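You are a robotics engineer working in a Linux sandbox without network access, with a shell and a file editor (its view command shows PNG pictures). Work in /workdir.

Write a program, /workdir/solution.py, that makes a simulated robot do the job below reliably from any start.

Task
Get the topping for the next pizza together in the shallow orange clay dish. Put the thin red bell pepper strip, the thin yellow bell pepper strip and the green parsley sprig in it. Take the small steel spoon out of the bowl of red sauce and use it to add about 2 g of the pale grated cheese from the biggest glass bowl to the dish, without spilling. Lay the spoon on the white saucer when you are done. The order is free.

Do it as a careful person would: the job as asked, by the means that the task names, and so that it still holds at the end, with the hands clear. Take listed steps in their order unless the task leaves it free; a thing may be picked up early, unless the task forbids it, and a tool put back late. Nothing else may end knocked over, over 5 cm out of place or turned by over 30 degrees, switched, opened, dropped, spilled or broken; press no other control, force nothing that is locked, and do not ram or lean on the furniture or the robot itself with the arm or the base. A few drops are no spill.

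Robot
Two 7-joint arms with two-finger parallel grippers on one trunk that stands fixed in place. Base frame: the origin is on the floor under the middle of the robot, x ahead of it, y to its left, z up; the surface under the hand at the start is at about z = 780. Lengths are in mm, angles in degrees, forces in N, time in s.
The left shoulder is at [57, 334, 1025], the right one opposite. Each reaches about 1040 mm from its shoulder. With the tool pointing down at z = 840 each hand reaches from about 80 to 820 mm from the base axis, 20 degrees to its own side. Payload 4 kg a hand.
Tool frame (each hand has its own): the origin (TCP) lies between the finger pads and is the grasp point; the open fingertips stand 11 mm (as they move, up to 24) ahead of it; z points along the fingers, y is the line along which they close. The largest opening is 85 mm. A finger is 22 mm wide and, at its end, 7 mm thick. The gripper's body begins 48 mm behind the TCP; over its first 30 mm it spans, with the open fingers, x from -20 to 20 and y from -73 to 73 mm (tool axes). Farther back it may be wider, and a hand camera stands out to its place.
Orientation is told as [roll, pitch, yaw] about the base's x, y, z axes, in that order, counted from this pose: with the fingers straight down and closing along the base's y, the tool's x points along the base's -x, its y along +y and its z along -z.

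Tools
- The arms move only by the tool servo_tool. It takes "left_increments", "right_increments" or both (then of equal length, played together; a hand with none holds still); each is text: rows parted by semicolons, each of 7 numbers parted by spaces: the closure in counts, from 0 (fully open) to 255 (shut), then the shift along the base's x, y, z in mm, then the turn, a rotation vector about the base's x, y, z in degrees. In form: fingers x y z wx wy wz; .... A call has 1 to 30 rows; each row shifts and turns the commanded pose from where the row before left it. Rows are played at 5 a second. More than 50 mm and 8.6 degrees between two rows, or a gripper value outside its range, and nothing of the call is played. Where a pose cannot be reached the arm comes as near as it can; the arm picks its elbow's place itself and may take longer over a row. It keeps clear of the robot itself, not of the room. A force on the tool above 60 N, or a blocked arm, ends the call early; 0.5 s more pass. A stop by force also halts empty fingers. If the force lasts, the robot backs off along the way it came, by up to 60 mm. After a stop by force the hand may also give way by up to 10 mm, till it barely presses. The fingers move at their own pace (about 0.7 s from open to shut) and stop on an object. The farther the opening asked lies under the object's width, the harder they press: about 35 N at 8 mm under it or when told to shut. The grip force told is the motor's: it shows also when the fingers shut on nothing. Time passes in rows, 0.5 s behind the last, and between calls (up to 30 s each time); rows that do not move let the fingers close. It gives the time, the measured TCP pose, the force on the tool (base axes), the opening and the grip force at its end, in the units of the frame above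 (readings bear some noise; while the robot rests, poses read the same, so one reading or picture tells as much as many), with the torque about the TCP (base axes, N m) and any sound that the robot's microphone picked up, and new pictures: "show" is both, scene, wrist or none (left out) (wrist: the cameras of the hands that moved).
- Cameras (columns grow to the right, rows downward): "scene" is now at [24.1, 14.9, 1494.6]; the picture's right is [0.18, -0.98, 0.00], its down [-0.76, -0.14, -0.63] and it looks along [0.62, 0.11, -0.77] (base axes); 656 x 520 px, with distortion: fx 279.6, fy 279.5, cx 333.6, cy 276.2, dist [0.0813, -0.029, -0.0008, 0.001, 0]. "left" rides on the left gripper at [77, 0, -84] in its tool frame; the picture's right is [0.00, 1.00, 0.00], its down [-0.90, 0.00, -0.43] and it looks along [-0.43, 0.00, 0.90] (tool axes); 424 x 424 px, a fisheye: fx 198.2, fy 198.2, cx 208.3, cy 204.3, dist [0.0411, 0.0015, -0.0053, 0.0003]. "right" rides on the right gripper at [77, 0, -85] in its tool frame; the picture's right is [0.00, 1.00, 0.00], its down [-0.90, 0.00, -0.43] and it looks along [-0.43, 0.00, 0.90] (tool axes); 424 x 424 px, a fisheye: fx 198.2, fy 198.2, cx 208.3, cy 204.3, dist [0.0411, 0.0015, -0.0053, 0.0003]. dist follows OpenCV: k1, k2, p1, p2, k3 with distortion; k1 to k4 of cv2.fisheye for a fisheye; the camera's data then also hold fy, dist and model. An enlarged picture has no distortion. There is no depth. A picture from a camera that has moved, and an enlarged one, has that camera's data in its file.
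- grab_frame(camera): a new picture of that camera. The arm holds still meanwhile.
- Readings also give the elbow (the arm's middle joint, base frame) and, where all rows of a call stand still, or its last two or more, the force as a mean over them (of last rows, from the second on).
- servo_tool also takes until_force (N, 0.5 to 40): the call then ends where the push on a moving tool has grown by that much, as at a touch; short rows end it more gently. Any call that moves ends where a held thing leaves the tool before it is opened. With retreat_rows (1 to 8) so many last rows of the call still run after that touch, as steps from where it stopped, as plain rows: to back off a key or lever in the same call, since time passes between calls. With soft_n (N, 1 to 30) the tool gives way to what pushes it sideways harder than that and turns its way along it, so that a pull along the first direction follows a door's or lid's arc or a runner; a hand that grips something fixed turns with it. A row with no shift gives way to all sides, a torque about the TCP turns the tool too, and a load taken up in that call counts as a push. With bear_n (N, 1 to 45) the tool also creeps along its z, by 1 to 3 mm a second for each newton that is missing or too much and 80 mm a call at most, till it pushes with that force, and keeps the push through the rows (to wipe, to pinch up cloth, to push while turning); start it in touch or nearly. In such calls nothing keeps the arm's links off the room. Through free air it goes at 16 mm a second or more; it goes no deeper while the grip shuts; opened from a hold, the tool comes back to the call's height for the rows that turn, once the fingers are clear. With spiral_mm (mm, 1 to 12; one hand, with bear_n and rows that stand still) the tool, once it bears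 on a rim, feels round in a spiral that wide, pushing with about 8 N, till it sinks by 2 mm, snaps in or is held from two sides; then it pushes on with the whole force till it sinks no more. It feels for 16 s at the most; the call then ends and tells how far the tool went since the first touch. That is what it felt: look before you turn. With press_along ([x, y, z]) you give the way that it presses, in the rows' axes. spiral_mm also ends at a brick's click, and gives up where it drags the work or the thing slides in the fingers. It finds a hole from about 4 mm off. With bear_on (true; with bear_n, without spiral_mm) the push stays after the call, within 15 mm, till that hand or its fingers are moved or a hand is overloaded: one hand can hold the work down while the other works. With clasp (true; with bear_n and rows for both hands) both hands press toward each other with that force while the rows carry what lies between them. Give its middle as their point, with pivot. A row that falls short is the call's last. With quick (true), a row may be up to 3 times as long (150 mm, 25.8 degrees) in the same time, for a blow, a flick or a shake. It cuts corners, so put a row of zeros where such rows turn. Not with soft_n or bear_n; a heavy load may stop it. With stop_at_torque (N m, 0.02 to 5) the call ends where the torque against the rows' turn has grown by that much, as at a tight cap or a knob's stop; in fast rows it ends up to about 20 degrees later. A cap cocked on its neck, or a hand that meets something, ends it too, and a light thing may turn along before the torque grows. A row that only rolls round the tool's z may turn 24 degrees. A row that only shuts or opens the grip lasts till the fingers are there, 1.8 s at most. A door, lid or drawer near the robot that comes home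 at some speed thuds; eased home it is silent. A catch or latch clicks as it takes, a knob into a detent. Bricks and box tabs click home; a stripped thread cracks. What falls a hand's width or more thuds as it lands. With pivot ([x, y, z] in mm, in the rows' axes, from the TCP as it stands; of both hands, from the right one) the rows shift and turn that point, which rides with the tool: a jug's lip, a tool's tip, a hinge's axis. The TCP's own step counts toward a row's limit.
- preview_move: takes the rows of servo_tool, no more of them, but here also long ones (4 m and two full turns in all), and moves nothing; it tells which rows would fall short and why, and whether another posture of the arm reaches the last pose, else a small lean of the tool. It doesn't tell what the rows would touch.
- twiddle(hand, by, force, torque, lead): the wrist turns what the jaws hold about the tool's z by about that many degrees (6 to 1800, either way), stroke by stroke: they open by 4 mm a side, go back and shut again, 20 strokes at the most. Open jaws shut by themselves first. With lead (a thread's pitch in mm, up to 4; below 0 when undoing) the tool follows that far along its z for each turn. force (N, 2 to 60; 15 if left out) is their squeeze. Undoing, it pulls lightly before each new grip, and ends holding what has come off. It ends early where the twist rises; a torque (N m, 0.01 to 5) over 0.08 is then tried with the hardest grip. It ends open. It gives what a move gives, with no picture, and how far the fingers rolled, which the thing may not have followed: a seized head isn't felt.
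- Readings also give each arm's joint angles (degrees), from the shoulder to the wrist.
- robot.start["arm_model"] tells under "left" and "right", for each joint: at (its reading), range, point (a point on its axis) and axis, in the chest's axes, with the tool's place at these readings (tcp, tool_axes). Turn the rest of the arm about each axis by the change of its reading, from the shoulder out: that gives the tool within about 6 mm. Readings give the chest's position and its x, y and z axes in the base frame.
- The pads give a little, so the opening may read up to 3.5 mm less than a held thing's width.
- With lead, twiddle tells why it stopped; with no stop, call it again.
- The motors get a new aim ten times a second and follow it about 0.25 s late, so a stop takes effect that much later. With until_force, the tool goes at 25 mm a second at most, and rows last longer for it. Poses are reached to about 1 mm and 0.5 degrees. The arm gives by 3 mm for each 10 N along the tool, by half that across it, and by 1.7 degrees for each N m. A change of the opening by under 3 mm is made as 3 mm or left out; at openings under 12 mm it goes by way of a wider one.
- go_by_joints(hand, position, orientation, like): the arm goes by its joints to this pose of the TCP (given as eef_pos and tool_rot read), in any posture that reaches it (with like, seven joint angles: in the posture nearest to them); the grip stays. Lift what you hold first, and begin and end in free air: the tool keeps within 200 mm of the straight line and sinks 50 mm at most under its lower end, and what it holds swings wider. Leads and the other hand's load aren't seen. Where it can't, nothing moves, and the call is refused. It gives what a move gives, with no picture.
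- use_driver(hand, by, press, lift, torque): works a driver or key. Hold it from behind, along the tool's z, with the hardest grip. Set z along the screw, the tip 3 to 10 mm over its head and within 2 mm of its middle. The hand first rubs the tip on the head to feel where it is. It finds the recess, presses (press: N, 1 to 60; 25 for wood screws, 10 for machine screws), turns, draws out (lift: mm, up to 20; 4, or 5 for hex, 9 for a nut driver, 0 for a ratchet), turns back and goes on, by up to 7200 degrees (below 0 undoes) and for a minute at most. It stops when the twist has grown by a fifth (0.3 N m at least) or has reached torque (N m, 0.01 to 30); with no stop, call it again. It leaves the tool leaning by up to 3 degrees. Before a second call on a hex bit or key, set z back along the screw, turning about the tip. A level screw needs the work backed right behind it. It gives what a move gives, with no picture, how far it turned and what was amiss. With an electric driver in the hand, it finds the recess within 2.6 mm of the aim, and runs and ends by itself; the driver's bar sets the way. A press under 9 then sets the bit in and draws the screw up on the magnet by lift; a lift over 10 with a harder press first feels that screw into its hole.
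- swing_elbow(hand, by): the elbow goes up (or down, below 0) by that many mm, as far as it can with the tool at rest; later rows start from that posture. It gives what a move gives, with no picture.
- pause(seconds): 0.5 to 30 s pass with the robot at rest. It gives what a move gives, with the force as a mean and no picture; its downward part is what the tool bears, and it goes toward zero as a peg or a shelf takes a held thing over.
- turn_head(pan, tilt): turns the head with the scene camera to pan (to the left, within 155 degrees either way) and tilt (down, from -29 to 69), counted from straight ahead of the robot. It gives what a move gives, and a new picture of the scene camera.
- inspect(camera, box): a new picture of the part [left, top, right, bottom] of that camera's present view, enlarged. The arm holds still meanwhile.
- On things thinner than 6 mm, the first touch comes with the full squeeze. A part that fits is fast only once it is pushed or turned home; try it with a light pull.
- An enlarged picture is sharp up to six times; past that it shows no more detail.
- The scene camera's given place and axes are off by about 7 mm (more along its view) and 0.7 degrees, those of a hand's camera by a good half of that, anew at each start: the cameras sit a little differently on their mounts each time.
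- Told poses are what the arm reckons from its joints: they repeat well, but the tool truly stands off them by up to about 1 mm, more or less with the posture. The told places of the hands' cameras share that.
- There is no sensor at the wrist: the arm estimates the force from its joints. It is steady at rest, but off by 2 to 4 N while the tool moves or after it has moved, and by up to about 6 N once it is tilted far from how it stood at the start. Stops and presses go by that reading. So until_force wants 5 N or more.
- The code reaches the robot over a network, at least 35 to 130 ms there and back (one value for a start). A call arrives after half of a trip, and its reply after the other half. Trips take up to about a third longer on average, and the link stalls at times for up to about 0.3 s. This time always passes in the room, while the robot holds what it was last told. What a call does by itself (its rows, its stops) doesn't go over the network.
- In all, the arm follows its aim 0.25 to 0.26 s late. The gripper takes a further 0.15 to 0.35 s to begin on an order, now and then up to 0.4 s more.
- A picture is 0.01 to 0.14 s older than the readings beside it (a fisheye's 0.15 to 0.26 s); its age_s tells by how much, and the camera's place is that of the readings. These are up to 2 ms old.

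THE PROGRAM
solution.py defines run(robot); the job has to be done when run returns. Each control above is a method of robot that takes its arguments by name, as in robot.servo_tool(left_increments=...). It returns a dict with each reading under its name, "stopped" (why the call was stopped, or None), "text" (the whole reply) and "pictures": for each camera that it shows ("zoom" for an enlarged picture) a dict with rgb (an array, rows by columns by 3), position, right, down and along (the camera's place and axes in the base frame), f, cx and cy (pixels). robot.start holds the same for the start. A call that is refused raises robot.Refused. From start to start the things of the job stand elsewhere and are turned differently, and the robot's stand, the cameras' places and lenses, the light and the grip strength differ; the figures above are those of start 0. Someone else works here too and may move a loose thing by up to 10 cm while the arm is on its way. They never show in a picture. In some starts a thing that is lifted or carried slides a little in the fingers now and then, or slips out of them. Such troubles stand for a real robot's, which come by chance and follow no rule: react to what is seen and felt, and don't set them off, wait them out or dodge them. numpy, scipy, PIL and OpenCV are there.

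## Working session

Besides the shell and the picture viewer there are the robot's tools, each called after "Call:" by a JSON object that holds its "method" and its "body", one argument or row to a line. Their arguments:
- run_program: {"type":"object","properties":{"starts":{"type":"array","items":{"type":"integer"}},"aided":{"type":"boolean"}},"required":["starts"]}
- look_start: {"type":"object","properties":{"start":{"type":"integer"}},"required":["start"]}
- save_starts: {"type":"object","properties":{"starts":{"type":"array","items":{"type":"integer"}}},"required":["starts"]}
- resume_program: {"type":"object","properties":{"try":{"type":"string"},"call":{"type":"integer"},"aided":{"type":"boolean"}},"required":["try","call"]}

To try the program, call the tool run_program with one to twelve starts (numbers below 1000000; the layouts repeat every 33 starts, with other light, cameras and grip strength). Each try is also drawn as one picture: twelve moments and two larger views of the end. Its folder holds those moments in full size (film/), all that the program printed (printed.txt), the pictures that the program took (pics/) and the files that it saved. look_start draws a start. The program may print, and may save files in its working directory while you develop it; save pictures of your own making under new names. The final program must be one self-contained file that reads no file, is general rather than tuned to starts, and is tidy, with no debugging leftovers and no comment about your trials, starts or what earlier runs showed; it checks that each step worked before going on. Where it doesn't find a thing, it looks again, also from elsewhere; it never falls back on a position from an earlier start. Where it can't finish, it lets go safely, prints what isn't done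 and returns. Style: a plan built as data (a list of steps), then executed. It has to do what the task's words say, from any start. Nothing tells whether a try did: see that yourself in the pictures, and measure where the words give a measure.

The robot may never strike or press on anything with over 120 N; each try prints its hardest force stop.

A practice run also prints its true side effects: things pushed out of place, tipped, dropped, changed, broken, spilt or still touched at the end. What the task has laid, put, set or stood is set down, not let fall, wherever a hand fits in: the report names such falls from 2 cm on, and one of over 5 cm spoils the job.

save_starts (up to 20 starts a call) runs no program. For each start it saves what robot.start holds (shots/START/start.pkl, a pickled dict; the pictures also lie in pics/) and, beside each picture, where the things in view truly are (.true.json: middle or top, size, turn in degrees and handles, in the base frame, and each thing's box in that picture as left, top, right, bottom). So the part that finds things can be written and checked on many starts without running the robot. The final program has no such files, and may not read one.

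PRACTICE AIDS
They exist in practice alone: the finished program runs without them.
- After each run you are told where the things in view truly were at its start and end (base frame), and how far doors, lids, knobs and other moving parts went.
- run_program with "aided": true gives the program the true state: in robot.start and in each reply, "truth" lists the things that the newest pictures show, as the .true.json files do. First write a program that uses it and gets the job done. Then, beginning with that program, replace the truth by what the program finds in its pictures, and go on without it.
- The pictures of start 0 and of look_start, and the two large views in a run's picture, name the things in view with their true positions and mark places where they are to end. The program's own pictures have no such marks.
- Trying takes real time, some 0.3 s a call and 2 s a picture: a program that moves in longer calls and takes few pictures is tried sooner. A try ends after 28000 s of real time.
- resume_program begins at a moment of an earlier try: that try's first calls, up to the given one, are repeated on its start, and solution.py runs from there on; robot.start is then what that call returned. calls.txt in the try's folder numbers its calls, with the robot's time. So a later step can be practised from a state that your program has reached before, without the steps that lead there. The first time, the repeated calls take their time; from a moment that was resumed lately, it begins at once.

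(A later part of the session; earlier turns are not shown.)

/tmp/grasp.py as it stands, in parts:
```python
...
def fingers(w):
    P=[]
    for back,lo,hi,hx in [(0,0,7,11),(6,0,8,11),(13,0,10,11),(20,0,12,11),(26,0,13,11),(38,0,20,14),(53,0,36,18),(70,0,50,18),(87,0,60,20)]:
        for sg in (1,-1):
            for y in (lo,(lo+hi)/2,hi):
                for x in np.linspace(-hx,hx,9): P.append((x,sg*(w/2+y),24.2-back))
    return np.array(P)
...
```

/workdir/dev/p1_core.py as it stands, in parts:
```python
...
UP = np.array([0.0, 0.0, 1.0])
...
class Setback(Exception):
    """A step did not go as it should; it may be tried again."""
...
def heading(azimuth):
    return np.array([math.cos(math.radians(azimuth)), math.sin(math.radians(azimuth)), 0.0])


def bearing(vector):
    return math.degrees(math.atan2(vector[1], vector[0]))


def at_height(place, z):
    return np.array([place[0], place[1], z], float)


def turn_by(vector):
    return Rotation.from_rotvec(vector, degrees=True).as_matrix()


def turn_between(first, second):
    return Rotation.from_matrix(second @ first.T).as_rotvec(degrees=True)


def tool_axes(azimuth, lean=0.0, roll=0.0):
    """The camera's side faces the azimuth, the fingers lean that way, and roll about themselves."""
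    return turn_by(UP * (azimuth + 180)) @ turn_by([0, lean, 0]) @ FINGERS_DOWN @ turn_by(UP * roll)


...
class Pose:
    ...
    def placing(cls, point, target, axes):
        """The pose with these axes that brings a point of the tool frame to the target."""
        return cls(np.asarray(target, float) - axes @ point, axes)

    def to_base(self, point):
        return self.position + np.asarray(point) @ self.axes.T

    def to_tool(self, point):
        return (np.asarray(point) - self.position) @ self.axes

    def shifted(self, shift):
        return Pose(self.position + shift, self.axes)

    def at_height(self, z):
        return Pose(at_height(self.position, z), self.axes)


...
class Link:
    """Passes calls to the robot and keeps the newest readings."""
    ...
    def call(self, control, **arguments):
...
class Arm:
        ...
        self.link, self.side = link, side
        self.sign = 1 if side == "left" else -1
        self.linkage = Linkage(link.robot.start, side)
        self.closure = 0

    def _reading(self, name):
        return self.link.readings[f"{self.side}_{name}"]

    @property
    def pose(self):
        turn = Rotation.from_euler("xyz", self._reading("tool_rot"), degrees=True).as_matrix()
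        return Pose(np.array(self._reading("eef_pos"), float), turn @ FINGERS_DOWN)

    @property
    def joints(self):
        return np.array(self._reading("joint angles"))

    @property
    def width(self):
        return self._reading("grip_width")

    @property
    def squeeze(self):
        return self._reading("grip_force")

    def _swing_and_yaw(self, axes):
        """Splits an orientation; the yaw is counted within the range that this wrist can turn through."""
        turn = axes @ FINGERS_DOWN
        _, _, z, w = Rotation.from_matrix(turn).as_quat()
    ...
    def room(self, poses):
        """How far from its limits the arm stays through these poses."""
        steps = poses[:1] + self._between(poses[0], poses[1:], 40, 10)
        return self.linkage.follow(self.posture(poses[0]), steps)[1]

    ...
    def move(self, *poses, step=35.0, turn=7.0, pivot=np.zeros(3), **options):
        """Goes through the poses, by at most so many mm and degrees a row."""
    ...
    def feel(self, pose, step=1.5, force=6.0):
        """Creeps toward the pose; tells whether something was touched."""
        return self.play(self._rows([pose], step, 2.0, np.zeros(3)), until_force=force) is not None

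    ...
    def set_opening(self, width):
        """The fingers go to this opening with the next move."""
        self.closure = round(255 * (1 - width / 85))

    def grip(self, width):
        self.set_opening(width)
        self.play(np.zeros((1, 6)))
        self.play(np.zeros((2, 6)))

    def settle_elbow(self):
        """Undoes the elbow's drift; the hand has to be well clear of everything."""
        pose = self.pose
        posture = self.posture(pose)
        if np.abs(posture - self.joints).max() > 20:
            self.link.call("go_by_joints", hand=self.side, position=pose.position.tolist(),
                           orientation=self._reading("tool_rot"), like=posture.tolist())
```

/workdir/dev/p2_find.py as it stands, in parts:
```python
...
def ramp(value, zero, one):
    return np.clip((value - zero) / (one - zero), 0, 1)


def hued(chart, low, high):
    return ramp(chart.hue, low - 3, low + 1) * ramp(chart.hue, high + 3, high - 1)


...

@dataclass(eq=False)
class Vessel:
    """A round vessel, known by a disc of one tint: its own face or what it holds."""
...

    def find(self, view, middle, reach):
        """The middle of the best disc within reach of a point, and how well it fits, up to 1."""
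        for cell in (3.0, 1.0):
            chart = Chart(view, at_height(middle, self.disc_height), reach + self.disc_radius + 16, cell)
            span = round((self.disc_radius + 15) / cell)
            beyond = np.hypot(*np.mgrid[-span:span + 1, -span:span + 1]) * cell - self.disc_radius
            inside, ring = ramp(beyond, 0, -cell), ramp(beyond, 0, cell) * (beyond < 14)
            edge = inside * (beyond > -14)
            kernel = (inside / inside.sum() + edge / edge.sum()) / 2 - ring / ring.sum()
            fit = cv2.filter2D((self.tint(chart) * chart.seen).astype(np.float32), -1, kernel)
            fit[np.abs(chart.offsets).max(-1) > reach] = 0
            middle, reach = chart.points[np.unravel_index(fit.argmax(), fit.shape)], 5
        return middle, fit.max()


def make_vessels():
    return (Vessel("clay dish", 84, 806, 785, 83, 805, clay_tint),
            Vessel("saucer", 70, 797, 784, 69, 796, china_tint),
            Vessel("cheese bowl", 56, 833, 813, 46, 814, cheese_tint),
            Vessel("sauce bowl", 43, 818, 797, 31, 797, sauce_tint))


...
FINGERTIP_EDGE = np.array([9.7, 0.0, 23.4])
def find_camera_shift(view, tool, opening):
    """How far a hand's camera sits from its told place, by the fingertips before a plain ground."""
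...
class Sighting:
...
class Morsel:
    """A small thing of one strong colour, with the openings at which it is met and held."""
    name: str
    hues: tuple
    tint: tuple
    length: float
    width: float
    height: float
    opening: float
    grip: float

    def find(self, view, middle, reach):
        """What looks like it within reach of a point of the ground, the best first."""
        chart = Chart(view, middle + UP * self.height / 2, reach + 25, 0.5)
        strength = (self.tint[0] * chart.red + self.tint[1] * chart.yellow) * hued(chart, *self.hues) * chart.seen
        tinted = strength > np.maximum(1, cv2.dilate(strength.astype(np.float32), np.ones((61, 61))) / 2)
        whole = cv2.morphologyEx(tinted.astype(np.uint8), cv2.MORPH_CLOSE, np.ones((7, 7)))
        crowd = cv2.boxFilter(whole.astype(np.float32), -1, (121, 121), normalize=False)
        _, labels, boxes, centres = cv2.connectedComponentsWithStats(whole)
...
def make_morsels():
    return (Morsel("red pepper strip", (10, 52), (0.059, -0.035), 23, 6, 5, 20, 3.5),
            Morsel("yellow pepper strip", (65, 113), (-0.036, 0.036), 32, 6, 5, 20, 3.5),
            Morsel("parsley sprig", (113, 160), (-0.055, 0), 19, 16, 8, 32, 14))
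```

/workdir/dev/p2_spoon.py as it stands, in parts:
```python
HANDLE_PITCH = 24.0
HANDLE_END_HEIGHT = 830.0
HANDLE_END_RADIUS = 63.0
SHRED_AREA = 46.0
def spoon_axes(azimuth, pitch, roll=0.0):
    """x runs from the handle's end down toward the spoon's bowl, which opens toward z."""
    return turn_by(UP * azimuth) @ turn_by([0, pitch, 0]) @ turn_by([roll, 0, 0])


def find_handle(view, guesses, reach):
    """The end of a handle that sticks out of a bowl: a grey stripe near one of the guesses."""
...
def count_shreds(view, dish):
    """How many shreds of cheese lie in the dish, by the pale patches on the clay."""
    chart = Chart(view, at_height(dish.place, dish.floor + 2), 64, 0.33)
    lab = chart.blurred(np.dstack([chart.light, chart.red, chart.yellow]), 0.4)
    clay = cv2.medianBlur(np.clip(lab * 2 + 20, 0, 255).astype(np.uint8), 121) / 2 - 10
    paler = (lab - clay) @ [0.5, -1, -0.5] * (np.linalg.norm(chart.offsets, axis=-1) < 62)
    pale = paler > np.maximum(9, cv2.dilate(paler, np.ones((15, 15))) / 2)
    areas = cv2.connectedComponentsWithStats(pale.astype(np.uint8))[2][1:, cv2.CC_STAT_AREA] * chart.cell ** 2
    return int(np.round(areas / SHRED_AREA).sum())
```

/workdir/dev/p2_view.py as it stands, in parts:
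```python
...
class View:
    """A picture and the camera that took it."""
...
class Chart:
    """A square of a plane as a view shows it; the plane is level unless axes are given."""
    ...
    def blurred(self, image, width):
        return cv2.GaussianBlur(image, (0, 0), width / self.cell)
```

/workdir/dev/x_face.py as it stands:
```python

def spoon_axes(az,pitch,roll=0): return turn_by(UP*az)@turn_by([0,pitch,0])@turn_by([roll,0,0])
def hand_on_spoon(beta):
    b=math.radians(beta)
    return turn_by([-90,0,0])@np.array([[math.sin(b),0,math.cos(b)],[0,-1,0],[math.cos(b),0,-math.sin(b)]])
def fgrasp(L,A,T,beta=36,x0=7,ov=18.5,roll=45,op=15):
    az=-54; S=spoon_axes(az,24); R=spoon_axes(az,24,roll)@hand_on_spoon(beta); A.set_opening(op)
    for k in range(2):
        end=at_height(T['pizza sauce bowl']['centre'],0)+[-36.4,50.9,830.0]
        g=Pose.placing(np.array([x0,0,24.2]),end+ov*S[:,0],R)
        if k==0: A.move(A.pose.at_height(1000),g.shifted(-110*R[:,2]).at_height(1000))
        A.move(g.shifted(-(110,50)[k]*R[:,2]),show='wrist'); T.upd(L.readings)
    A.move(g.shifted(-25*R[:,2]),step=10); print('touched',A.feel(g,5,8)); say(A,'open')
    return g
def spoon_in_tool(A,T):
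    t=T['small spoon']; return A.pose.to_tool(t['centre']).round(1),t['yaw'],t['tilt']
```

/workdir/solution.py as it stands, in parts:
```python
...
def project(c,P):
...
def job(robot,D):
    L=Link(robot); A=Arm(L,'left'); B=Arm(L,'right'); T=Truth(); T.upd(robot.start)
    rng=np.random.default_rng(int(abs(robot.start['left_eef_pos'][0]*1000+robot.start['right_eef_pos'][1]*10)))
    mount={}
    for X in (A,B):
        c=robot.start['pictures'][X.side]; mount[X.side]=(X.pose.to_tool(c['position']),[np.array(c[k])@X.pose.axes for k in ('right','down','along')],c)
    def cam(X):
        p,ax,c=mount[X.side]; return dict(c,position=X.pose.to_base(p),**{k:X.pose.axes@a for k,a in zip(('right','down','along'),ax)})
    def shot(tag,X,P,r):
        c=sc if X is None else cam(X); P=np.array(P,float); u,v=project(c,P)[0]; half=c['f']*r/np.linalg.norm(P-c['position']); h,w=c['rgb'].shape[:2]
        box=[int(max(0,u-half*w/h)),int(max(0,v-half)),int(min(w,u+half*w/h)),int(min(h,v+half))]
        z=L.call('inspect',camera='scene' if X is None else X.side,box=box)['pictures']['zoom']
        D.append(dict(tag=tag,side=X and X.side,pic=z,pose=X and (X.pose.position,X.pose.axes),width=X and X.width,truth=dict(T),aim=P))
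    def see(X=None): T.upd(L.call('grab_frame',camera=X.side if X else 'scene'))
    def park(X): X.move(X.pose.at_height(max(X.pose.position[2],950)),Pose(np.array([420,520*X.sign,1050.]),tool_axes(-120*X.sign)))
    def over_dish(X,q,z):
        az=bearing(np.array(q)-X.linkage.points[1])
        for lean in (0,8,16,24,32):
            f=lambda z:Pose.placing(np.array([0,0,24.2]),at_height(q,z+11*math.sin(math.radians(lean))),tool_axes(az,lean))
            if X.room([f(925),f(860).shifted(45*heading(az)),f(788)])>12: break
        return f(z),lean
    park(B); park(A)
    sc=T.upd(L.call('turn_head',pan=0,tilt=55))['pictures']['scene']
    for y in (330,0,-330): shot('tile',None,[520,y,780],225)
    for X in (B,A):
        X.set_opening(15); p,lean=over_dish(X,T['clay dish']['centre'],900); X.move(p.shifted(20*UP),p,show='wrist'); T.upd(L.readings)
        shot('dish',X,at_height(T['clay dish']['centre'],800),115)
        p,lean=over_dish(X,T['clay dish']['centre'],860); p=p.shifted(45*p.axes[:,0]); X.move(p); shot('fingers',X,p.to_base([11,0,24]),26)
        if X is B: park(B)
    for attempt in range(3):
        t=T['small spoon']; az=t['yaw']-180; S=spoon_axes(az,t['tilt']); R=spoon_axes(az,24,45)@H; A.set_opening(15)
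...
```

View /tmp/m.png

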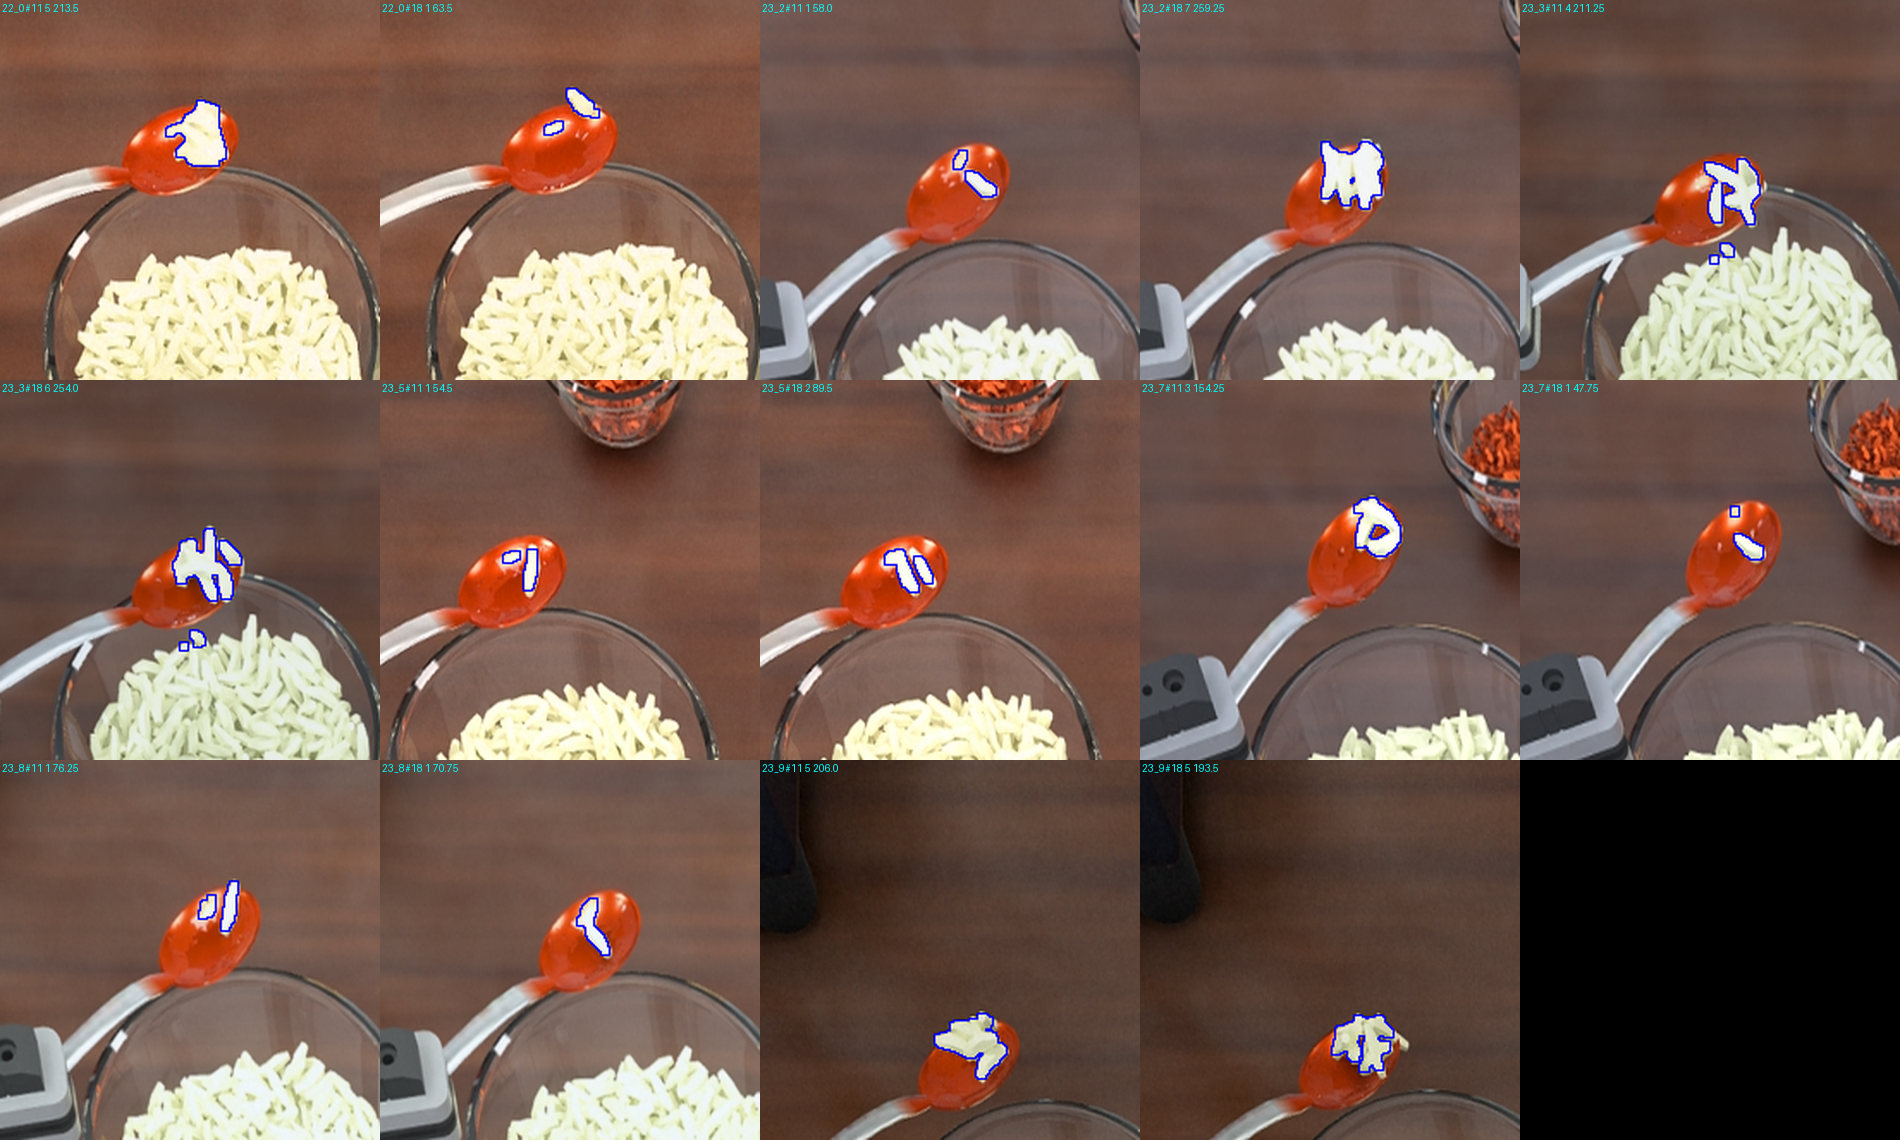

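```bash
cd /workdir
python - <<'EOF'
p='/workdir/dev/p2_spoon.py'; s=open(p).read()
s=s.replace("return int(np.round(areas / SHRED_AREA).sum())","return int(np.round(areas / SHRED_AREA + 0.1).sum())")
s+='''

def gauge_load(empty, loaded, bowl):
    """About how many shreds lie on the spoon's bowl, from views before and after scooping."""
    before, after = (Chart(view, bowl, 45, 0.5) for view in (empty, loaded))
    sauce = before.blurred((hued(before, 20, 55) * ramp(before.chroma, 40, 50)).astype(np.float32), 8)
    sauce[np.abs(before.offsets).max(-1) > 18] = 0
    near = np.linalg.norm(before.offsets - before.offsets[np.unravel_index(sauce.argmax(), sauce.shape)], axis=-1) < 26
    was_pale, is_pale = ((chart.light > 60) & (chart.red < 12) for chart in (before, after))
    new = near & is_pale & ~cv2.dilate(was_pale.astype(np.uint8), np.ones((3, 3))).astype(bool)
    area = cv2.morphologyEx(new.astype(np.uint8), cv2.MORPH_OPEN, np.ones((4, 4))).sum() * after.cell ** 2
    return round(area / SHRED_AREA + (area / 220) ** 2)
'''
open(p,'w').write(s)
p='/workdir/dev/p2_find.py'; s=open(p).read()
s=s.replace("    opening: float\n    grip: float\n","    opening: float = 0\n    grips: tuple = ()\n")
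s=s.replace("5, 20, 3.5)","5, 20, (3.5,))").replace("8, 32, 14))","8, 32, (14, 11, 8)))")
open(p,'w').write(s)
p='/workdir/dev/p1_core.py'; s=open(p).read()
s=s.replace('''    @property
    def squeeze(self):
        return self._reading("grip_force")
''','''    @property
    def holds(self):
        return self._reading("grip_force") > 1 and self.width > 0.8
''')
open(p,'w').write(s)
EOF
cat > dev/p3_job.py <<'EOF'


# ---------------------------------------------------------------- the workplace

TABLE = 780.0
FINGERTIP = np.array([0.0, 0.0, 24.2])
VESSEL_FIT = 0.42


def distance(first, second):
    return np.linalg.norm((np.asarray(first) - second)[..., :2], axis=-1)


class Workplace:
    """The arms, the cameras and the vessels on the table."""

    def __init__(self, robot):
        self.link = Link(robot)
        self.arms = self.left, self.right = Arm(self.link, "left"), Arm(self.link, "right")
        self.vessels = self.dish, self.saucer, self.cheese, self.sauce = make_vessels()
        self.camera_shifts = {camera: np.zeros(3) for camera in ("scene", "left", "right")}
        self.overview = None

    def _take(self, control, arm, **arguments):
        camera = arm.side if arm else "scene"
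        picture, = self.link.call(control, camera=camera, **arguments)["pictures"].values()
        shift = self.camera_shifts[camera]
        return View(picture, arm.pose.axes @ shift if arm else shift)

    def view(self, arm=None):
        """A new picture from this arm's camera, or else from the head's."""
        return self._take("grab_frame", arm)

    def closeup(self, point, radius, arm=None):
        view = self.view(arm) if arm else self.overview
        size = np.array(view.picture["rgb"].shape[1::-1])
        half = view.picture["f"] * radius / np.linalg.norm(point - view.camera.position) * size / size[1]
        box = np.clip(view.project(point) + np.outer([-1, 1], half), 0, size)
        return self._take("inspect", arm, box=box.astype(int).ravel().tolist())

    def park(self, arm):
        """Draws the hand back and takes it out of the head's sight of the table."""
        pose, rest = arm.pose, np.array([420.0, 520.0 * arm.sign, 1050.0])
        if np.linalg.norm(pose.position - rest) < 10:
            return
        if arm.holds:
            arm.move(pose.at_height(max(pose.position[2], 950)), Pose(rest, pose.axes), step=20)
            return
        clear = pose.shifted(-40 * pose.axes[:, 2])
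        arm.move(clear, clear.at_height(max(clear.position[2], 950)), Pose(rest, tool_axes(-120 * arm.sign)))
        arm.settle_elbow()

    def sweep(self):
        """Views of the table from the free hands, each with the point that it looks down on."""
        for arm in self.arms:
            for x, y in ((400, 380), (580, 380), (580, 120), (400, 120)):
                if not arm.holds:
                    arm.set_opening(85)
                    arm.move(arm.pose.at_height(990), Pose(np.array([x, y * arm.sign, 990.0]), tool_axes(-90 * arm.sign)))
                    view = self.view(arm)
                    yield view, at_height(view.camera.position, TABLE)
            self.park(arm)

    def survey(self):
        """Finds all vessels; those that the head misses are sought with the hands' cameras."""
        for arm in self.arms:
            self.park(arm)
        self.link.call("turn_head", pan=0, tilt=55)
        self.overview = self.view()
        missing = [vessel for vessel in self.vessels if not vessel.spot(self.overview, np.array([560, 0]), 620)]
        if missing:
            for view, middle in self.sweep():
                missing = [vessel for vessel in missing if not vessel.spot(view, middle, 200)]
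        if missing:
            raise Setback(f"the {missing[0].name} is not to be seen")

    def look_at(self, vessel, arm=None):
        """Finds a vessel near its last place; tells by how far that was off."""
        last = vessel.place
        if not (vessel.spot(self.view(arm), last, 130) or arm and vessel.spot(self.view(), last, 130)):
            raise Setback(f"the {vessel.name} is not where it was")
        return distance(vessel.place, last)

    def approach(self, vessel, go, arm=None):
        """Goes to a vessel and looks at it from there; goes anew if it stands elsewhere by then."""
        for _ in range(4):
            go()
            if self.look_at(vessel, arm) < 15:
                return
        raise Setback(f"the {vessel.name} does not keep its place")

    def pointing_at(self, arm, point):
        """A pose with the fingertips at a point, as upright as the arm's reach allows."""
        azimuth = bearing(point - arm.linkage.points[1])
        for lean in (0, 8, 16, 24, 32):
            pose = Pose.placing(FINGERTIP, point + 11 * math.sin(math.radians(lean)) * UP, tool_axes(azimuth, lean))
            if arm.room([pose.at_height(950), pose]) > 12:
                break
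        return pose

    def calibrate(self, arm):
        """Learns where the hand's camera sits, and by the dish how far the head's is off."""
        def hover():
            above = self.pointing_at(arm, at_height(self.dish.place, 900))
            arm.move(above.shifted(20 * UP), above)

        arm.set_opening(15)
        self.approach(self.dish, hover, arm)
        azimuth = bearing(self.dish.place - arm.linkage.points[1])
        arm.move(self.pointing_at(arm, at_height(self.dish.place, 860) + 45 * heading(azimuth)))
        self.camera_shifts[arm.side] = np.zeros(3)
        shift = find_camera_shift(self.closeup(arm.pose.to_base(FINGERTIP_EDGE), 26, arm), arm.pose, arm.width)
        if shift is None:
            raise Setback("the fingertips do not show against the dish")
        self.camera_shifts[arm.side] = shift
        self.approach(self.dish, hover, arm)
        by_hand = self.dish.place
        self.park(arm)
        if self.look_at(self.dish) > 45:
            raise Setback("the cameras disagree about the dish")
        self.camera_shifts["scene"] += by_hand - self.dish.place
        self.survey()

    def shows_in(self, vessel, morsel):
        """Whether the head sees the thing lying in the vessel."""
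        self.look_at(vessel)
        floor = at_height(vessel.place, vessel.floor)
        return any(sighting.fit > 0.35 and distance(sighting.place, floor) < vessel.radius - 15
                   for sighting in morsel.find(self.closeup(floor, 100), floor, vessel.radius))


# ---------------------------------------------------------------- spoon and cheese

SHRED_GRAMS = 0.128
SHREDS_SLACK = 2

# The handle is held by its faces, at 36 degrees to the fingers.
SPOON_IN_HAND = turn_by([0, -54, 0]) @ turn_by([-90, 0, 0]) @ turn_by([0, 0, 0])
SPOON_BOWL = np.array([42.8, -7.5, 75.6])
HANDLE_GRIP = np.array([7.0, 0.0, 24.2])
HANDLE_OVERLAP = 18.0
SAUCED_SPOON = Morsel("spoon's bowl", (20, 55), (0.03, 0), 32, 20, 6)

# Paths of the spoon's bowl: distance past a vessel's middle, height over its floor, pitch and roll.
OVER_CHEESE = [(0, 102, 0, 0)]
PEER_AT_CHEESE = [(-45, 67, 35, 35)]
DIP = [(-1, 40, 45, 0), (-1, 25, 45, 0)]
DIG = [(-1, 14, 45, 0), (5, 3, 42, 0), (13, 0, 35, 0)]
SCOOP = [(21, 1, 28, 0), (22, 10, 24, 0), (18, 21, 20, 0)]
RAISE = [(0, 29, 14, 0), (0, 52, 6, 0)]
TIP_BACK = [(0, 50, 8, 0), (0, 25, 25, 30), (0, 22, 30, 80), (0, 50, 30, 60)]
OVER_DISH = [(0, 112, 0, 0)]
POUR = [(0, 63, 15, 10), (0, 43, 20, 20), (0, 33, 22, 30), (0, 27, 22, 45), (0, 27, 18, 80)]
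LEAVE_DISH = [(0, 55, 25, 60), (0, 115, 10, 10)]
PEER_AT_SAUCER = [(-50, 106, 30, 45)]
LOWER = [(18, 56, 14, 45), (18, 19, 14, 45)]
LAY = [(18, 8, 14, 45)]


class Spoon:
    """Takes the spoon, doses the cheese with it and lays it down."""

    def __init__(self, work, arm):
        self.work, self.arm = work, arm
        self.loaded = False
        self.scoops = self.pours = 0
        self.extra_depth = 0.0

    @property
    def slide(self):
        """How far the handle has slid out of the fingers: it grows thinner toward its end."""
        return float(np.clip(1 + (2.8 - self.arm.width) * 11, 0, 18))

    @property
    def bowl(self):
        return SPOON_BOWL + self.slide * SPOON_IN_HAND[:, 0]

    def _poses(self, origin, azimuth, path):
        return [Pose.placing(self.bowl, origin + ahead * heading(azimuth) + height * UP,
                             spoon_axes(azimuth, pitch - 1, roll) @ SPOON_IN_HAND.T)
                for ahead, height, pitch, roll in path]

    def _follow(self, origin, azimuth, path, **pace):
        if not self.arm.holds:
            raise Setback("the spoon is not in the hand")
        self.arm.move(*self._poses(origin, azimuth, path), pivot=self.bowl, **pace)

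    def _easiest_azimuth(self, origin, path):
        return max(range(-65, -14, 10), key=lambda azimuth: self.arm.room(self._poses(origin, azimuth, path)))

    def _close(self):
        self.arm.grip(0)
        if not (self.arm.holds and self.arm.width < 4):
            self.arm.grip(15)
            raise Setback("the fingers did not close on the flat of the handle")

    def take(self):
        work, arm = self.work, self.arm
        if arm.holds:
            return
        work.look_at(work.sauce)
        middle = at_height(work.sauce.place, HANDLE_END_HEIGHT)
        guesses = [Sighting(middle - HANDLE_END_RADIUS * heading(azimuth), azimuth, 0) for azimuth in range(-180, 180, 6)]
        handle = find_handle(work.closeup(middle - 20 * UP, 100), guesses, 12)
        arm.set_opening(15)
        for gap in (110, 45, 25):
            if handle.fit < 0.6:
                raise Setback("the spoon's handle is not to be seen")
            grasp = Pose.placing(HANDLE_GRIP, handle.place + HANDLE_OVERLAP * spoon_axes(handle.azimuth, HANDLE_PITCH)[:, 0],
                                 spoon_axes(handle.azimuth, HANDLE_PITCH, 45) @ SPOON_IN_HAND.T)
            before = grasp.shifted(-gap * grasp.axes[:, 2])
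            if gap == 110:
                arm.move(before.at_height(960), before)
            else:
                arm.move(before, step=15)
            if gap > 25:
                guesses = [Sighting(handle.place, handle.azimuth + turn, 0) for turn in range(-8, 9, 2)]
                handle = find_handle(work.closeup(handle.place, 20 + gap * 0.65, arm), guesses, 20)
        if arm.feel(grasp, step=5, force=8):
            raise Setback("the fingers met something before the handle")
        self._close()
        self.loaded = False
        arm.move(grasp.shifted(30 * UP), step=5)
        work.link.call("pause", seconds=2)
        arm.move(grasp.shifted(70 * UP), step=10)
        if not arm.holds:
            raise Setback("the spoon did not come along")

    def _renew_grip(self):
        """While the spoon's bowl rests in the cheese, takes the handle farther down again."""
        advance = self.slide * self.arm.pose.axes @ SPOON_IN_HAND[:, 0]
        self.arm.grip(12)
        self.arm.move(self.arm.pose.shifted(advance), step=4)
        self._close()

    def _scoop(self, azimuth, wanted):
        """Takes up about so many shreds; tells how many it got."""
        work, cheese = self.work, self.work.cheese
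        shown_at = self.arm.pose.to_base(self.bowl)
        empty = work.closeup(shown_at, 90)
        work.approach(cheese, lambda: self._follow(cheese.bottom, azimuth, PEER_AT_CHEESE), self.arm)
        depth = np.clip(0.8 * wanted - 2.5 + self.extra_depth, -3, 7)
        spot = cheese.bottom - depth * UP + (0, 10, -10)[self.scoops % 3] * heading(azimuth + 90)
        self.scoops += 1
        self._follow(spot, azimuth, DIP)
        self.loaded = True
        self._follow(spot, azimuth, DIG, step=6, turn=3)
        if self.slide > 6:
            self._renew_grip()
        self._follow(spot, azimuth, SCOOP, step=6, turn=3)
        self._follow(cheese.bottom, azimuth, RAISE, step=6, turn=3)
        self._follow(cheese.bottom, azimuth, OVER_CHEESE, step=12, turn=3)
        if distance(cheese.place, shown_at) > 20:
            return None
        self._follow(shown_at, azimuth, [(0, 0, 0, 0)], step=6)
        load = gauge_load(empty, work.closeup(shown_at, 90), shown_at)
        self.extra_depth += np.clip(0.35 * (wanted - load), -2, 1.5)
        return load

    def _pour(self):
        """Tips the load out low over the dish, each time at another spot."""
        dish, aside = self.work.dish, 22 * heading(137 * self.pours)
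        azimuth = self._easiest_azimuth(dish.bottom + aside, OVER_DISH + POUR)
        self.work.approach(dish, lambda: self._follow(dish.bottom + aside, azimuth, OVER_DISH, step=15, turn=3))
        self._follow(dish.bottom + aside, azimuth, POUR, step=10, turn=5)
        self.loaded = False
        self.pours += 1
        self._follow(dish.bottom + aside, azimuth, LEAVE_DISH)

    def add_cheese(self, grams):
        work, cheese = self.work, self.work.cheese
        self.take()
        for _ in range(14):
            azimuth = self._easiest_azimuth(cheese.bottom, OVER_CHEESE + DIG + RAISE)
            if self.loaded:
                self._follow(cheese.bottom, azimuth, OVER_CHEESE + TIP_BACK, step=15, turn=6)
                self.loaded = False
            self._follow(cheese.bottom, azimuth, OVER_CHEESE)
            work.look_at(work.dish)
            missing = round(grams / SHRED_GRAMS) - count_shreds(work.closeup(work.dish.bottom, 100), work.dish)
            if missing <= SHREDS_SLACK:
                return
            load = self._scoop(azimuth, min(missing, 8))
            if load and load <= missing + SHREDS_SLACK:
                self._pour()
        raise Setback("the right amount of cheese did not come together")

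    def set_down(self):
        """Lowers the spoon at the saucer's place and lets it go."""
        arm, floor = self.arm, self.work.saucer.bottom
        azimuth = self._easiest_azimuth(floor, PEER_AT_SAUCER + LAY)
        self._follow(floor, azimuth, PEER_AT_SAUCER + LOWER, step=20)
        arm.feel(*self._poses(floor, azimuth, LAY))
        arm.grip(14)
        arm.move(arm.pose.shifted(-30 * arm.pose.axes[:, 2]), step=6)
        self.work.park(arm)

    def lay_on_saucer(self):
        work, saucer = self.work, self.work.saucer
        if self.arm.holds or not work.shows_in(saucer, SAUCED_SPOON):
            self.take()
            azimuth = self._easiest_azimuth(saucer.bottom, PEER_AT_SAUCER + LAY)
            work.approach(saucer, lambda: self._follow(saucer.bottom, azimuth, PEER_AT_SAUCER), self.arm)
            self.set_down()
            if not work.shows_in(saucer, SAUCED_SPOON):
                raise Setback("the spoon does not show on the saucer")


# ---------------------------------------------------------------- pepper strips and parsley

CARRY_HEIGHT = 823.0
# Outline of one finger: half its breadth, its thickness beyond the pad's face, and the height over its tip.
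FINGER_OUTLINE = ((11, 7, 0), (11, 10, 13), (11, 13, 26), (14, 20, 38), (18, 36, 53), (18, 50, 70))
LINE_OF_SIGHT = (35, 0, -28)


class Gatherer:
    """Brings one small thing from the table to the dish."""

    def __init__(self, work, morsel, spot_bearing):
        self.work, self.morsel = work, morsel
        self.aside = 24 * heading(spot_bearing)

    def _candidates(self):
        """What may be the thing: first as the head sees it, then from the hands."""
        work = self.work
        tiles = [np.array([520, y, TABLE]) for y in (330, 0, -330)]
        seen = [sighting for tile in tiles for sighting in self.morsel.find(work.closeup(tile, 225), tile, 230)]
        yield from self._likely(seen)[:3]
        for view, middle in work.sweep():
            yield from self._likely(self.morsel.find(view, middle, 180))[:1]

    def _likely(self, sightings):
        return sorted((sighting for sighting in sightings
                       if sighting.fit > 0.4 and distance(sighting.place, self.work.sauce.place) > 60),
                      key=lambda sighting: -sighting.fit)

    def _clearance(self, grasp):
        """The least gap between a vessel and the fingers or the camera's sight of the thing."""
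        points = grasp.to_base([LINE_OF_SIGHT] + [
            FINGERTIP + (x, side * (self.morsel.opening / 2 + thickness), -height)
            for breadth, thickness, height in FINGER_OUTLINE for side in (1, -1) for x in (-breadth, 0, breadth)])
        return min(np.maximum(distance(points, vessel.place) - vessel.radius, points[:, 2] - vessel.rim).min()
                   for vessel in self.work.vessels)

    def _best_grasp(self, sighting, arms):
        """The arm and pose that close across the thing with most room."""
        def merit(option):
            arm, grasp, twist = option
            return (min(arm.room([grasp.at_height(900), grasp]), 25) + 3 * min(self._clearance(grasp), 8)
                    - abs(twist) * (1 - self.morsel.width / self.morsel.length) * 0.4
                    - np.linalg.norm(turn_between(arm.pose.axes, grasp.axes)) / 60)

        twists = (0, 15, -15, 30, -30) if self.morsel.length > 2 * self.morsel.width else range(-90, 90, 30)
        return max(((arm, Pose.placing(FINGERTIP, sighting.place, tool_axes(sighting.azimuth + twist + flip)), twist)
                    for arm in arms for twist in twists for flip in (0, 180)), key=merit)[:2]

    def _hover(self, sighting):
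        """Comes down over a candidate, looking again on the way; gives the arm and its grasp, or None."""
        arm, grasp = self._best_grasp(sighting, self.work.arms)
        for other in self.work.arms:
            if other is not arm:
                self.work.park(other)
        arm.set_opening(self.morsel.opening)
        close = False
        for _ in range(5):
            if close:
                arm.move(grasp.at_height(875), grasp.at_height(845))
            else:
                arm.move(arm.pose.at_height(max(arm.pose.position[2], 900)), grasp.at_height(900), grasp.at_height(875))
            seen = self._likely(self.morsel.find(self.work.view(arm), sighting.place, 130))
            if not seen:
                return None
            moved, sighting = distance(seen[0].place, sighting.place), seen[0]
            if close and moved < 8:
                return arm, Pose.placing(FINGERTIP, sighting.place, grasp.axes)
            close = moved < 25 and not close
            grasp = self._best_grasp(sighting, [arm])[1]
        return None

    def _pick_up(self, arm, grasp):
        arm.move(grasp.at_height(840))
        if arm.feel(grasp.shifted(9 * UP), step=5, force=8):
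            raise Setback("the fingers met something above the table")
        if arm.feel(grasp.shifted(-3 * UP)):
            arm.shift(0.7 * UP)
        for width in self.morsel.grips:
            arm.grip(width)
            if arm.holds:
                return
        arm.grip(self.morsel.opening)
        raise Setback("the fingers closed on nothing")

    def _way(self, start, goal):
        """A low way with one bend that keeps over the table and off the bowls and the saucer."""
        low, high = sorted((start[0], goal[0]))
        bends = np.mgrid[min(low, 400):high + 1:10, -460:461:10, CARRY_HEIGHT:CARRY_HEIGHT + 1].reshape(3, -1).T
        shares = np.linspace(0, 1, 40)[:, None, None]
        ways = np.concatenate([end + shares * (bends - end) for end in (start, goal)])
        gaps = np.min([distance(ways, vessel.place) - vessel.radius
                       for vessel in self.work.vessels if vessel is not self.work.dish], axis=(0, 1))
        best = np.argmin(distance(bends, start) + distance(bends, goal) + 30 * np.maximum(0, 40 - gaps))
        height = CARRY_HEIGHT if gaps[best] > 22 else self.work.cheese.rim + 12
        return [at_height(point, height) for point in (start, bends[best], goal)]

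    def _carry(self, arm):
        start, bend, goal = self._way(arm.pose.to_base(FINGERTIP), self.work.dish.place + self.aside)
        axes = arm.pose.axes
        arm.move(Pose.placing(FINGERTIP, start, axes), step=10)
        if not arm.holds:
            raise Setback("it did not come along")
        arm.move(Pose.placing(FINGERTIP, bend, axes), self.work.pointing_at(arm, goal), step=25, pivot=FINGERTIP)

    def _set_down(self, arm, pose):
        arm.feel(pose, step=4)
        arm.grip(self.morsel.opening - 4)
        arm.move(arm.pose.at_height(880), step=15)

    def gather(self):
        work, dish = self.work, self.work.dish
        work.survey()
        if work.shows_in(dish, self.morsel):
            return
        arm, grasp = next(filter(None, map(self._hover, self._candidates())), (None, None))
        if arm is None:
            raise Setback("it is not to be seen")
        if distance(grasp.position, dish.place) < dish.radius - 15:
            work.park(arm)
            return
        self._pick_up(arm, grasp)
        try:
            work.approach(dish, lambda: self._carry(arm), arm)
            pose = work.pointing_at(arm, dish.bottom + self.aside + 8 * UP)
            arm.move(pose.shifted(20 * UP), step=15)
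        except Setback:
            if arm.holds:
                self._set_down(arm, arm.pose.at_height(grasp.position[2] + 3))
            raise
        self._set_down(arm, pose)
        work.park(arm)
        if not work.shows_in(dish, self.morsel):
            raise Setback("it does not show in the dish")


# ---------------------------------------------------------------- the plan

@dataclass
class Step:
    """An action checks its own outcome and raises a Setback if that is amiss."""
    task: str
    action: callable
    tries: int = 4
    vital: bool = False


def make_plan(work, spoon):
    gatherers = [Gatherer(work, morsel, 120 * index) for index, morsel in enumerate(make_morsels())]
    return [
        Step("find the vessels", work.survey, vital=True),
        Step("calibrate the right hand's camera", lambda: work.calibrate(work.right), vital=True),
        Step("calibrate the left hand's camera", lambda: work.calibrate(work.left), vital=True),
        Step("take the spoon out of the sauce", spoon.take),
        Step("add about 2 g of cheese to the dish", lambda: spoon.add_cheese(grams=2)),
        Step("lay the spoon on the saucer", spoon.lay_on_saucer),
        *(Step(f"put the {gatherer.morsel.name} in the dish", gatherer.gather, tries=7) for gatherer in gatherers),
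    ]


def carry_out(step, work):
    """Tries a step, after each setback from a fresh look at the table; tells whether it is done."""
    for attempt in range(step.tries):
        try:
            if attempt:
                work.survey()
            step.action()
            return True
        except Setback as setback:
            print(f"Setback in '{step.task}': {setback}")
    return False


def run(robot):
    work = Workplace(robot)
    spoon = Spoon(work, work.left)
    undone, stuck = [], False
    for step in make_plan(work, spoon):
        if stuck or not carry_out(step, work):
            undone.append(step.task)
            stuck = stuck or step.vital
    print("Not done: " + "; ".join(undone) if undone else "The topping is in the dish and the spoon on the saucer.")
EOF
python - <<'EOF'
p='/workdir/dev/p2_find.py'; s=open(p).read()
s=s.replace('''    def find(self, view, middle, reach):
        """The middle of the best disc''','''    @property
    def bottom(self):
        return at_height(self.place, self.floor)

    def spot(self, view, middle, reach):
        """Takes its place from the view; tells whether it is there to be seen."""
        place, fit = self.find(view, middle, reach)
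        if fit > VESSEL_FIT:
            self.place = place
        return fit > VESSEL_FIT

    def find(self, view, middle, reach):
        """The middle of the best disc''')
s=s.replace("@dataclass(eq=False)\nclass Vessel:","VESSEL_FIT = 0.42\n\n\n@dataclass(eq=False)\nclass Vessel:")
open(p,'w').write(s)
p='/workdir/dev/p3_job.py'; s=open(p).read()
s=s.replace("VESSEL_FIT = 0.42\n","")
open(p,'w').write(s)
exec(open('/workdir/dev/p1_core.py').read()); exec(open('/workdir/dev/x_face.py').read())
H=hand_on_spoon(36); print(H.T.round(3))
for a in (-90,90):
  print(a,(turn_by([0,-54,0])@turn_by([a,0,0])).round(3))
EOF
```

```text
[[ 0.588  0.809  0.   ]
 [ 0.    -0.     1.   ]
 [ 0.809 -0.588 -0.   ]]
-90 [[ 0.588  0.809 -0.   ]
 [ 0.     0.     1.   ]
 [ 0.809 -0.588  0.   ]]
90 [[ 0.588 -0.809 -0.   ]
 [ 0.     0.    -1.   ]
 [ 0.809  0.588  0.   ]]
```

```bash
cd /workdir && sed -i 's/ @ turn_by(\[0, 0, 0\])//' dev/p3_job.py && cat > dev/x_log.py <<'EOF'


# ---- development logging
import pickle, traceback
_T={}; _D=[]; _W=[None]; _LOG=[]
def _t(): return _W[0].link.readings.get('time_s')
def log(*a): _LOG.append(f'{_t():6.1f} '+' '.join(str(x) for x in a))
def _r(v): return np.round(v,1).tolist()
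_TN={'clay dish':'clay dish','saucer':'saucer','cheese bowl':'grated cheese bowl','sauce bowl':'pizza sauce bowl','red pepper strip':'bell pepper strip23','yellow pepper strip':'bell pepper strip32','parsley sprig':'parsley sprig',"spoon's bowl":'small spoon'}
def _err(name,p):
    t=_T.get(_TN[name]); return _r((np.array(p)-t['centre'])[:2]) if t else None
def _upd(r):
    for t in r.get('truth') or []:
        if 'centre' in t and 'size' in t:
            n=t['name']+(str(int(t['size'][0])) if 'strip' in t['name'] else '')
            if n in _T and n!='small spoon' and distance(t['centre'],np.array(_T[n]['centre']))>3 and abs(t['centre'][2]-_T[n]['centre'][2])<2 and t['centre'][2]<812: log('MOVED',n,_T[n]['centre'],t['centre'])
            _T[n]=t
def _wrap(owner,name,after):
    f=getattr(owner,name) if not isinstance(owner,dict) else owner[name]
    def g(*a,**k):
        r=f(*a,**k); after(r,*a,**k); return r
    owner.__setitem__(name,g) if isinstance(owner,dict) else setattr(owner,name,g)
def _keep(tag,view,**k): _D.append(dict(tag=tag,pic=view.picture,shift=view.camera.position-view.picture['position'],truth=dict(_T),t=_t(),**k))
_wrap(Link,'call',lambda r,*a,**k:(_upd(r), r.get('stopped') and log('stopped:',r['stopped'][:110])))
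def _cam(v): return 'hand' if v.camera.position[2]<1300 else 'head'
_wrap(Vessel,'find',lambda r,s,v,m,reach:log('V',s.name,_cam(v),round(r[1],2),'err',_err(s.name,r[0]),'at',_r(r[0][:2])))
def _h(r,v,g,reach):
    t=_T.get('small spoon'); e=t and _r((r.place-np.array(t['centre'])-spoon_axes(t['yaw']-180,t['tilt'])@[-47.5,0,5])@spoon_axes(r.azimuth,0))
    log('H',_cam(v),round(r.fit,2),r.azimuth,'err',e,'at',_r(r.place)); _keep('handle',v,found=r.place)
_wrap(globals(),'find_handle',_h)
_wrap(globals(),'count_shreds',lambda r,v,d:(log('COUNT',r),_keep('count',v,n=r,place=d.place)))
_wrap(globals(),'gauge_load',lambda r,e,l,b:(log('LOAD',r),_keep('empty',e,bowl=b),_keep('load',l,n=r,bowl=b)))
_wrap(globals(),'find_camera_shift',lambda r,*a:log('CAM',None if r is None else _r(r)))
_wrap(Morsel,'find',lambda r,s,v,m,reach:(log('M',s.name,_cam(v),[(round(x.fit,2),_r(x.place[:2]),round(x.azimuth),_err(s.name,x.place)) for x in r[:2] if x.fit>.15]),_keep('morsel',v,name=s.name,middle=m,reach=reach) if reach<200 else None))
def _g(r,a,w): log('grip',a.side,w,'->',a.width,a._reading('grip_force'),'z',a.pose.position[2])
_wrap(Arm,'grip',_g)
_sc=Spoon._scoop
def _scoop(s,az,wanted):
    t=_T.get('small spoon'); s.work.view(); t=_T.get('small spoon')
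    log('SCOOP az',az,'wanted',wanted,'depth',round(float(np.clip(0.8*wanted-2.5+s.extra_depth,-3,7)),1),'w',s.arm.width,'slide',round(s.slide,1),'true',t and _r((s.arm.pose.to_tool(t['centre'])-[24,-5,49.7])@SPOON_IN_HAND),t and (t['yaw'],t['tilt']))
    return _sc(s,az,wanted)
Spoon._scoop=_scoop
_wrap(Gatherer,'_best_grasp',lambda r,s,si,arms:log('G',r[0].side,'az',round(bearing(r[1].axes[:,0])),'room',round(r[0].room([r[1]])),'clear',round(s._clearance(r[1]))))
_wrap(Gatherer,'_way',lambda r,*a:log('WAY',[np.round(p).astype(int).tolist() for p in r]))
_co=carry_out
def carry_out(step,work):
    _W[0]=work; _upd(work.link.readings); log('==',step.task); return _co(step,work)
_Sb=Setback.__init__
def _sb(s,*a): _Sb(s,*a); log('SETBACK',*a)
Setback.__init__=_sb
_run=run
def run(robot):
    try: _run(robot)
    except Exception: print(traceback.format_exc()[-900:])
    finally:
        open('log.txt','w').write('\n'.join(_LOG)+'\n'); pickle.dump(_D,open('data.pkl','wb'))
        print('time',_t(),'counts',[d['n'] for d in _D if d['tag']=='count'],'loads',[d['n'] for d in _D if d['tag']=='load'])
EOF
cat > build.sh <<'EOF'
#!/bin/bash
# build.sh [extra files in dev/]
cd /workdir/dev && cat p1_core.py p2_view.py p2_find.py p2_spoon.py p3_job.py "$@" > ../solution.py && python -m py_compile ../solution.py && wc -l ../solution.py
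EOF
chmod +x build.sh && ./build.sh x_log.py
```

```text
1026 ../solution.py
```

Call:
{"method": "run_program", "body": {
  "starts": [0,1],
  "aided": true
}}

```text
start 0: the program ran to its end; ended at 315 s after 212 calls; force stops 0; side effects: none; picture: runs/025_start0/film.png
truly, at the start (base frame, mm): bell pepper strip middle [384.0, 206.0, 782.0], turned -28.0 degrees; clay dish middle [590.0, -140.0, 793.0], turned -90.0 degrees; bell pepper strip middle [486.0, -59.0, 782.0], turned 100.0 degrees; parsley sprig middle [398.0, -5.0, 784.0], turned -61.0 degrees; small spoon middle [518.0, -324.0, 806.0], turned 126.0 degrees; grated cheese bowl middle [511.0, 73.0, 807.0], turned -55.0 degrees; saucer top [506.0, 334.0, 784.0], turned 150.0 degrees; pizza sauce bowl middle [530.0, -340.0, 799.0], turned 90.0 degrees; diced tomato bowl middle [721.0, -228.0, 799.0], turned -90.0 degrees; sweetcorn bowl middle [705.0, -306.0, 799.0], turned -90.0 degrees; saucer middle [506.0, 334.0, 788.0], turned 150.0 degrees; olive bowl middle [828.0, -255.0, 803.0], turned -90.0 degrees; pizza seasoning bowl middle [830.0, -85.0, 795.0], turned -90.0 degrees; chilli flake bowl middle [773.0, 18.0, 795.0], turned -90.0 degrees; bread slice middle [776.0, -476.0, 813.0]
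truly, at the end (base frame, mm): bell pepper strip middle [577.0, -118.0, 787.0], turned -159.0 degrees; clay dish middle [590.0, -140.0, 793.0], turned -90.0 degrees; bell pepper strip middle [615.0, -140.0, 787.0], turned 20.0 degrees; parsley sprig middle [582.0, -165.0, 789.0], turned 20.0 degrees; small spoon middle [493.0, 343.0, 791.0], turned 149.0 degrees; grated cheese bowl middle [511.0, 73.0, 807.0], turned -55.0 degrees; saucer top [506.0, 334.0, 784.0], turned 150.0 degrees; pizza sauce bowl middle [530.0, -340.0, 799.0], turned 90.0 degrees; saucer middle [506.0, 334.0, 788.0], turned 150.0 degrees; bread slice middle [776.0, -476.0, 813.0]; sweetcorn bowl middle [705.0, -306.0, 799.0], turned -90.0 degrees
The topping is in the dish and the spoon on the saucer.
time 314.6 counts [0, 4, 6, 12, 15] loads [5, 2, 5, 3]

start 1: the program ran to its end; ended at 272 s after 214 calls; force stops 0; side effects: none; picture: runs/025_start1/film.png
truly, at the start (base frame, mm): bell pepper strip middle [427.0, 167.0, 782.0], turned -54.0 degrees; clay dish middle [590.0, -90.0, 793.0], turned -90.0 degrees; parsley sprig middle [376.0, -378.0, 784.0], turned 85.0 degrees; small spoon middle [518.0, -274.0, 806.0], turned 126.0 degrees; grated cheese bowl middle [543.0, 85.0, 807.0], turned 29.0 degrees; saucer top [593.0, 351.0, 784.0], turned -158.0 degrees; pizza sauce bowl middle [530.0, -290.0, 799.0], turned 90.0 degrees; saucer middle [593.0, 351.0, 788.0], turned -158.0 degrees; chilli flake bowl middle [773.0, 68.0, 795.0], turned -90.0 degrees; sweetcorn bowl middle [705.0, -256.0, 799.0], turned -90.0 degrees; diced tomato bowl middle [721.0, -178.0, 799.0], turned -90.0 degrees
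truly, at the end (base frame, mm): bell pepper strip middle [576.0, -68.0, 787.0], turned -155.0 degrees; clay dish middle [590.0, -90.0, 793.0], turned -90.0 degrees; bell pepper strip middle [613.0, -88.0, 787.0], turned 24.0 degrees; parsley sprig middle [578.0, -114.0, 789.0], turned 80.0 degrees; small spoon middle [579.0, 358.0, 791.0], turned 159.0 degrees; grated cheese bowl middle [543.0, 85.0, 807.0], turned 29.0 degrees; saucer top [593.0, 351.0, 784.0], turned -158.0 degrees; pizza sauce bowl middle [530.0, -290.0, 799.0], turned 90.0 degrees; saucer middle [593.0, 351.0, 788.0], turned -158.0 degrees; bread slice middle [776.0, -426.0, 813.0]
Setback in 'lay the spoon on the saucer': the spoon does not show on the saucer
Setback in 'lay the spoon on the saucer': the spoon's handle is not to be seen
Setback in 'lay the spoon on the saucer': the spoon's handle is not to be seen
Setback in 'lay the spoon on the saucer': the spoon's handle is not to be seen
Not done: lay the spoon on the saucer
time 271.6 counts [0, 4, 7, 19] loads [4, 4, 11]
```

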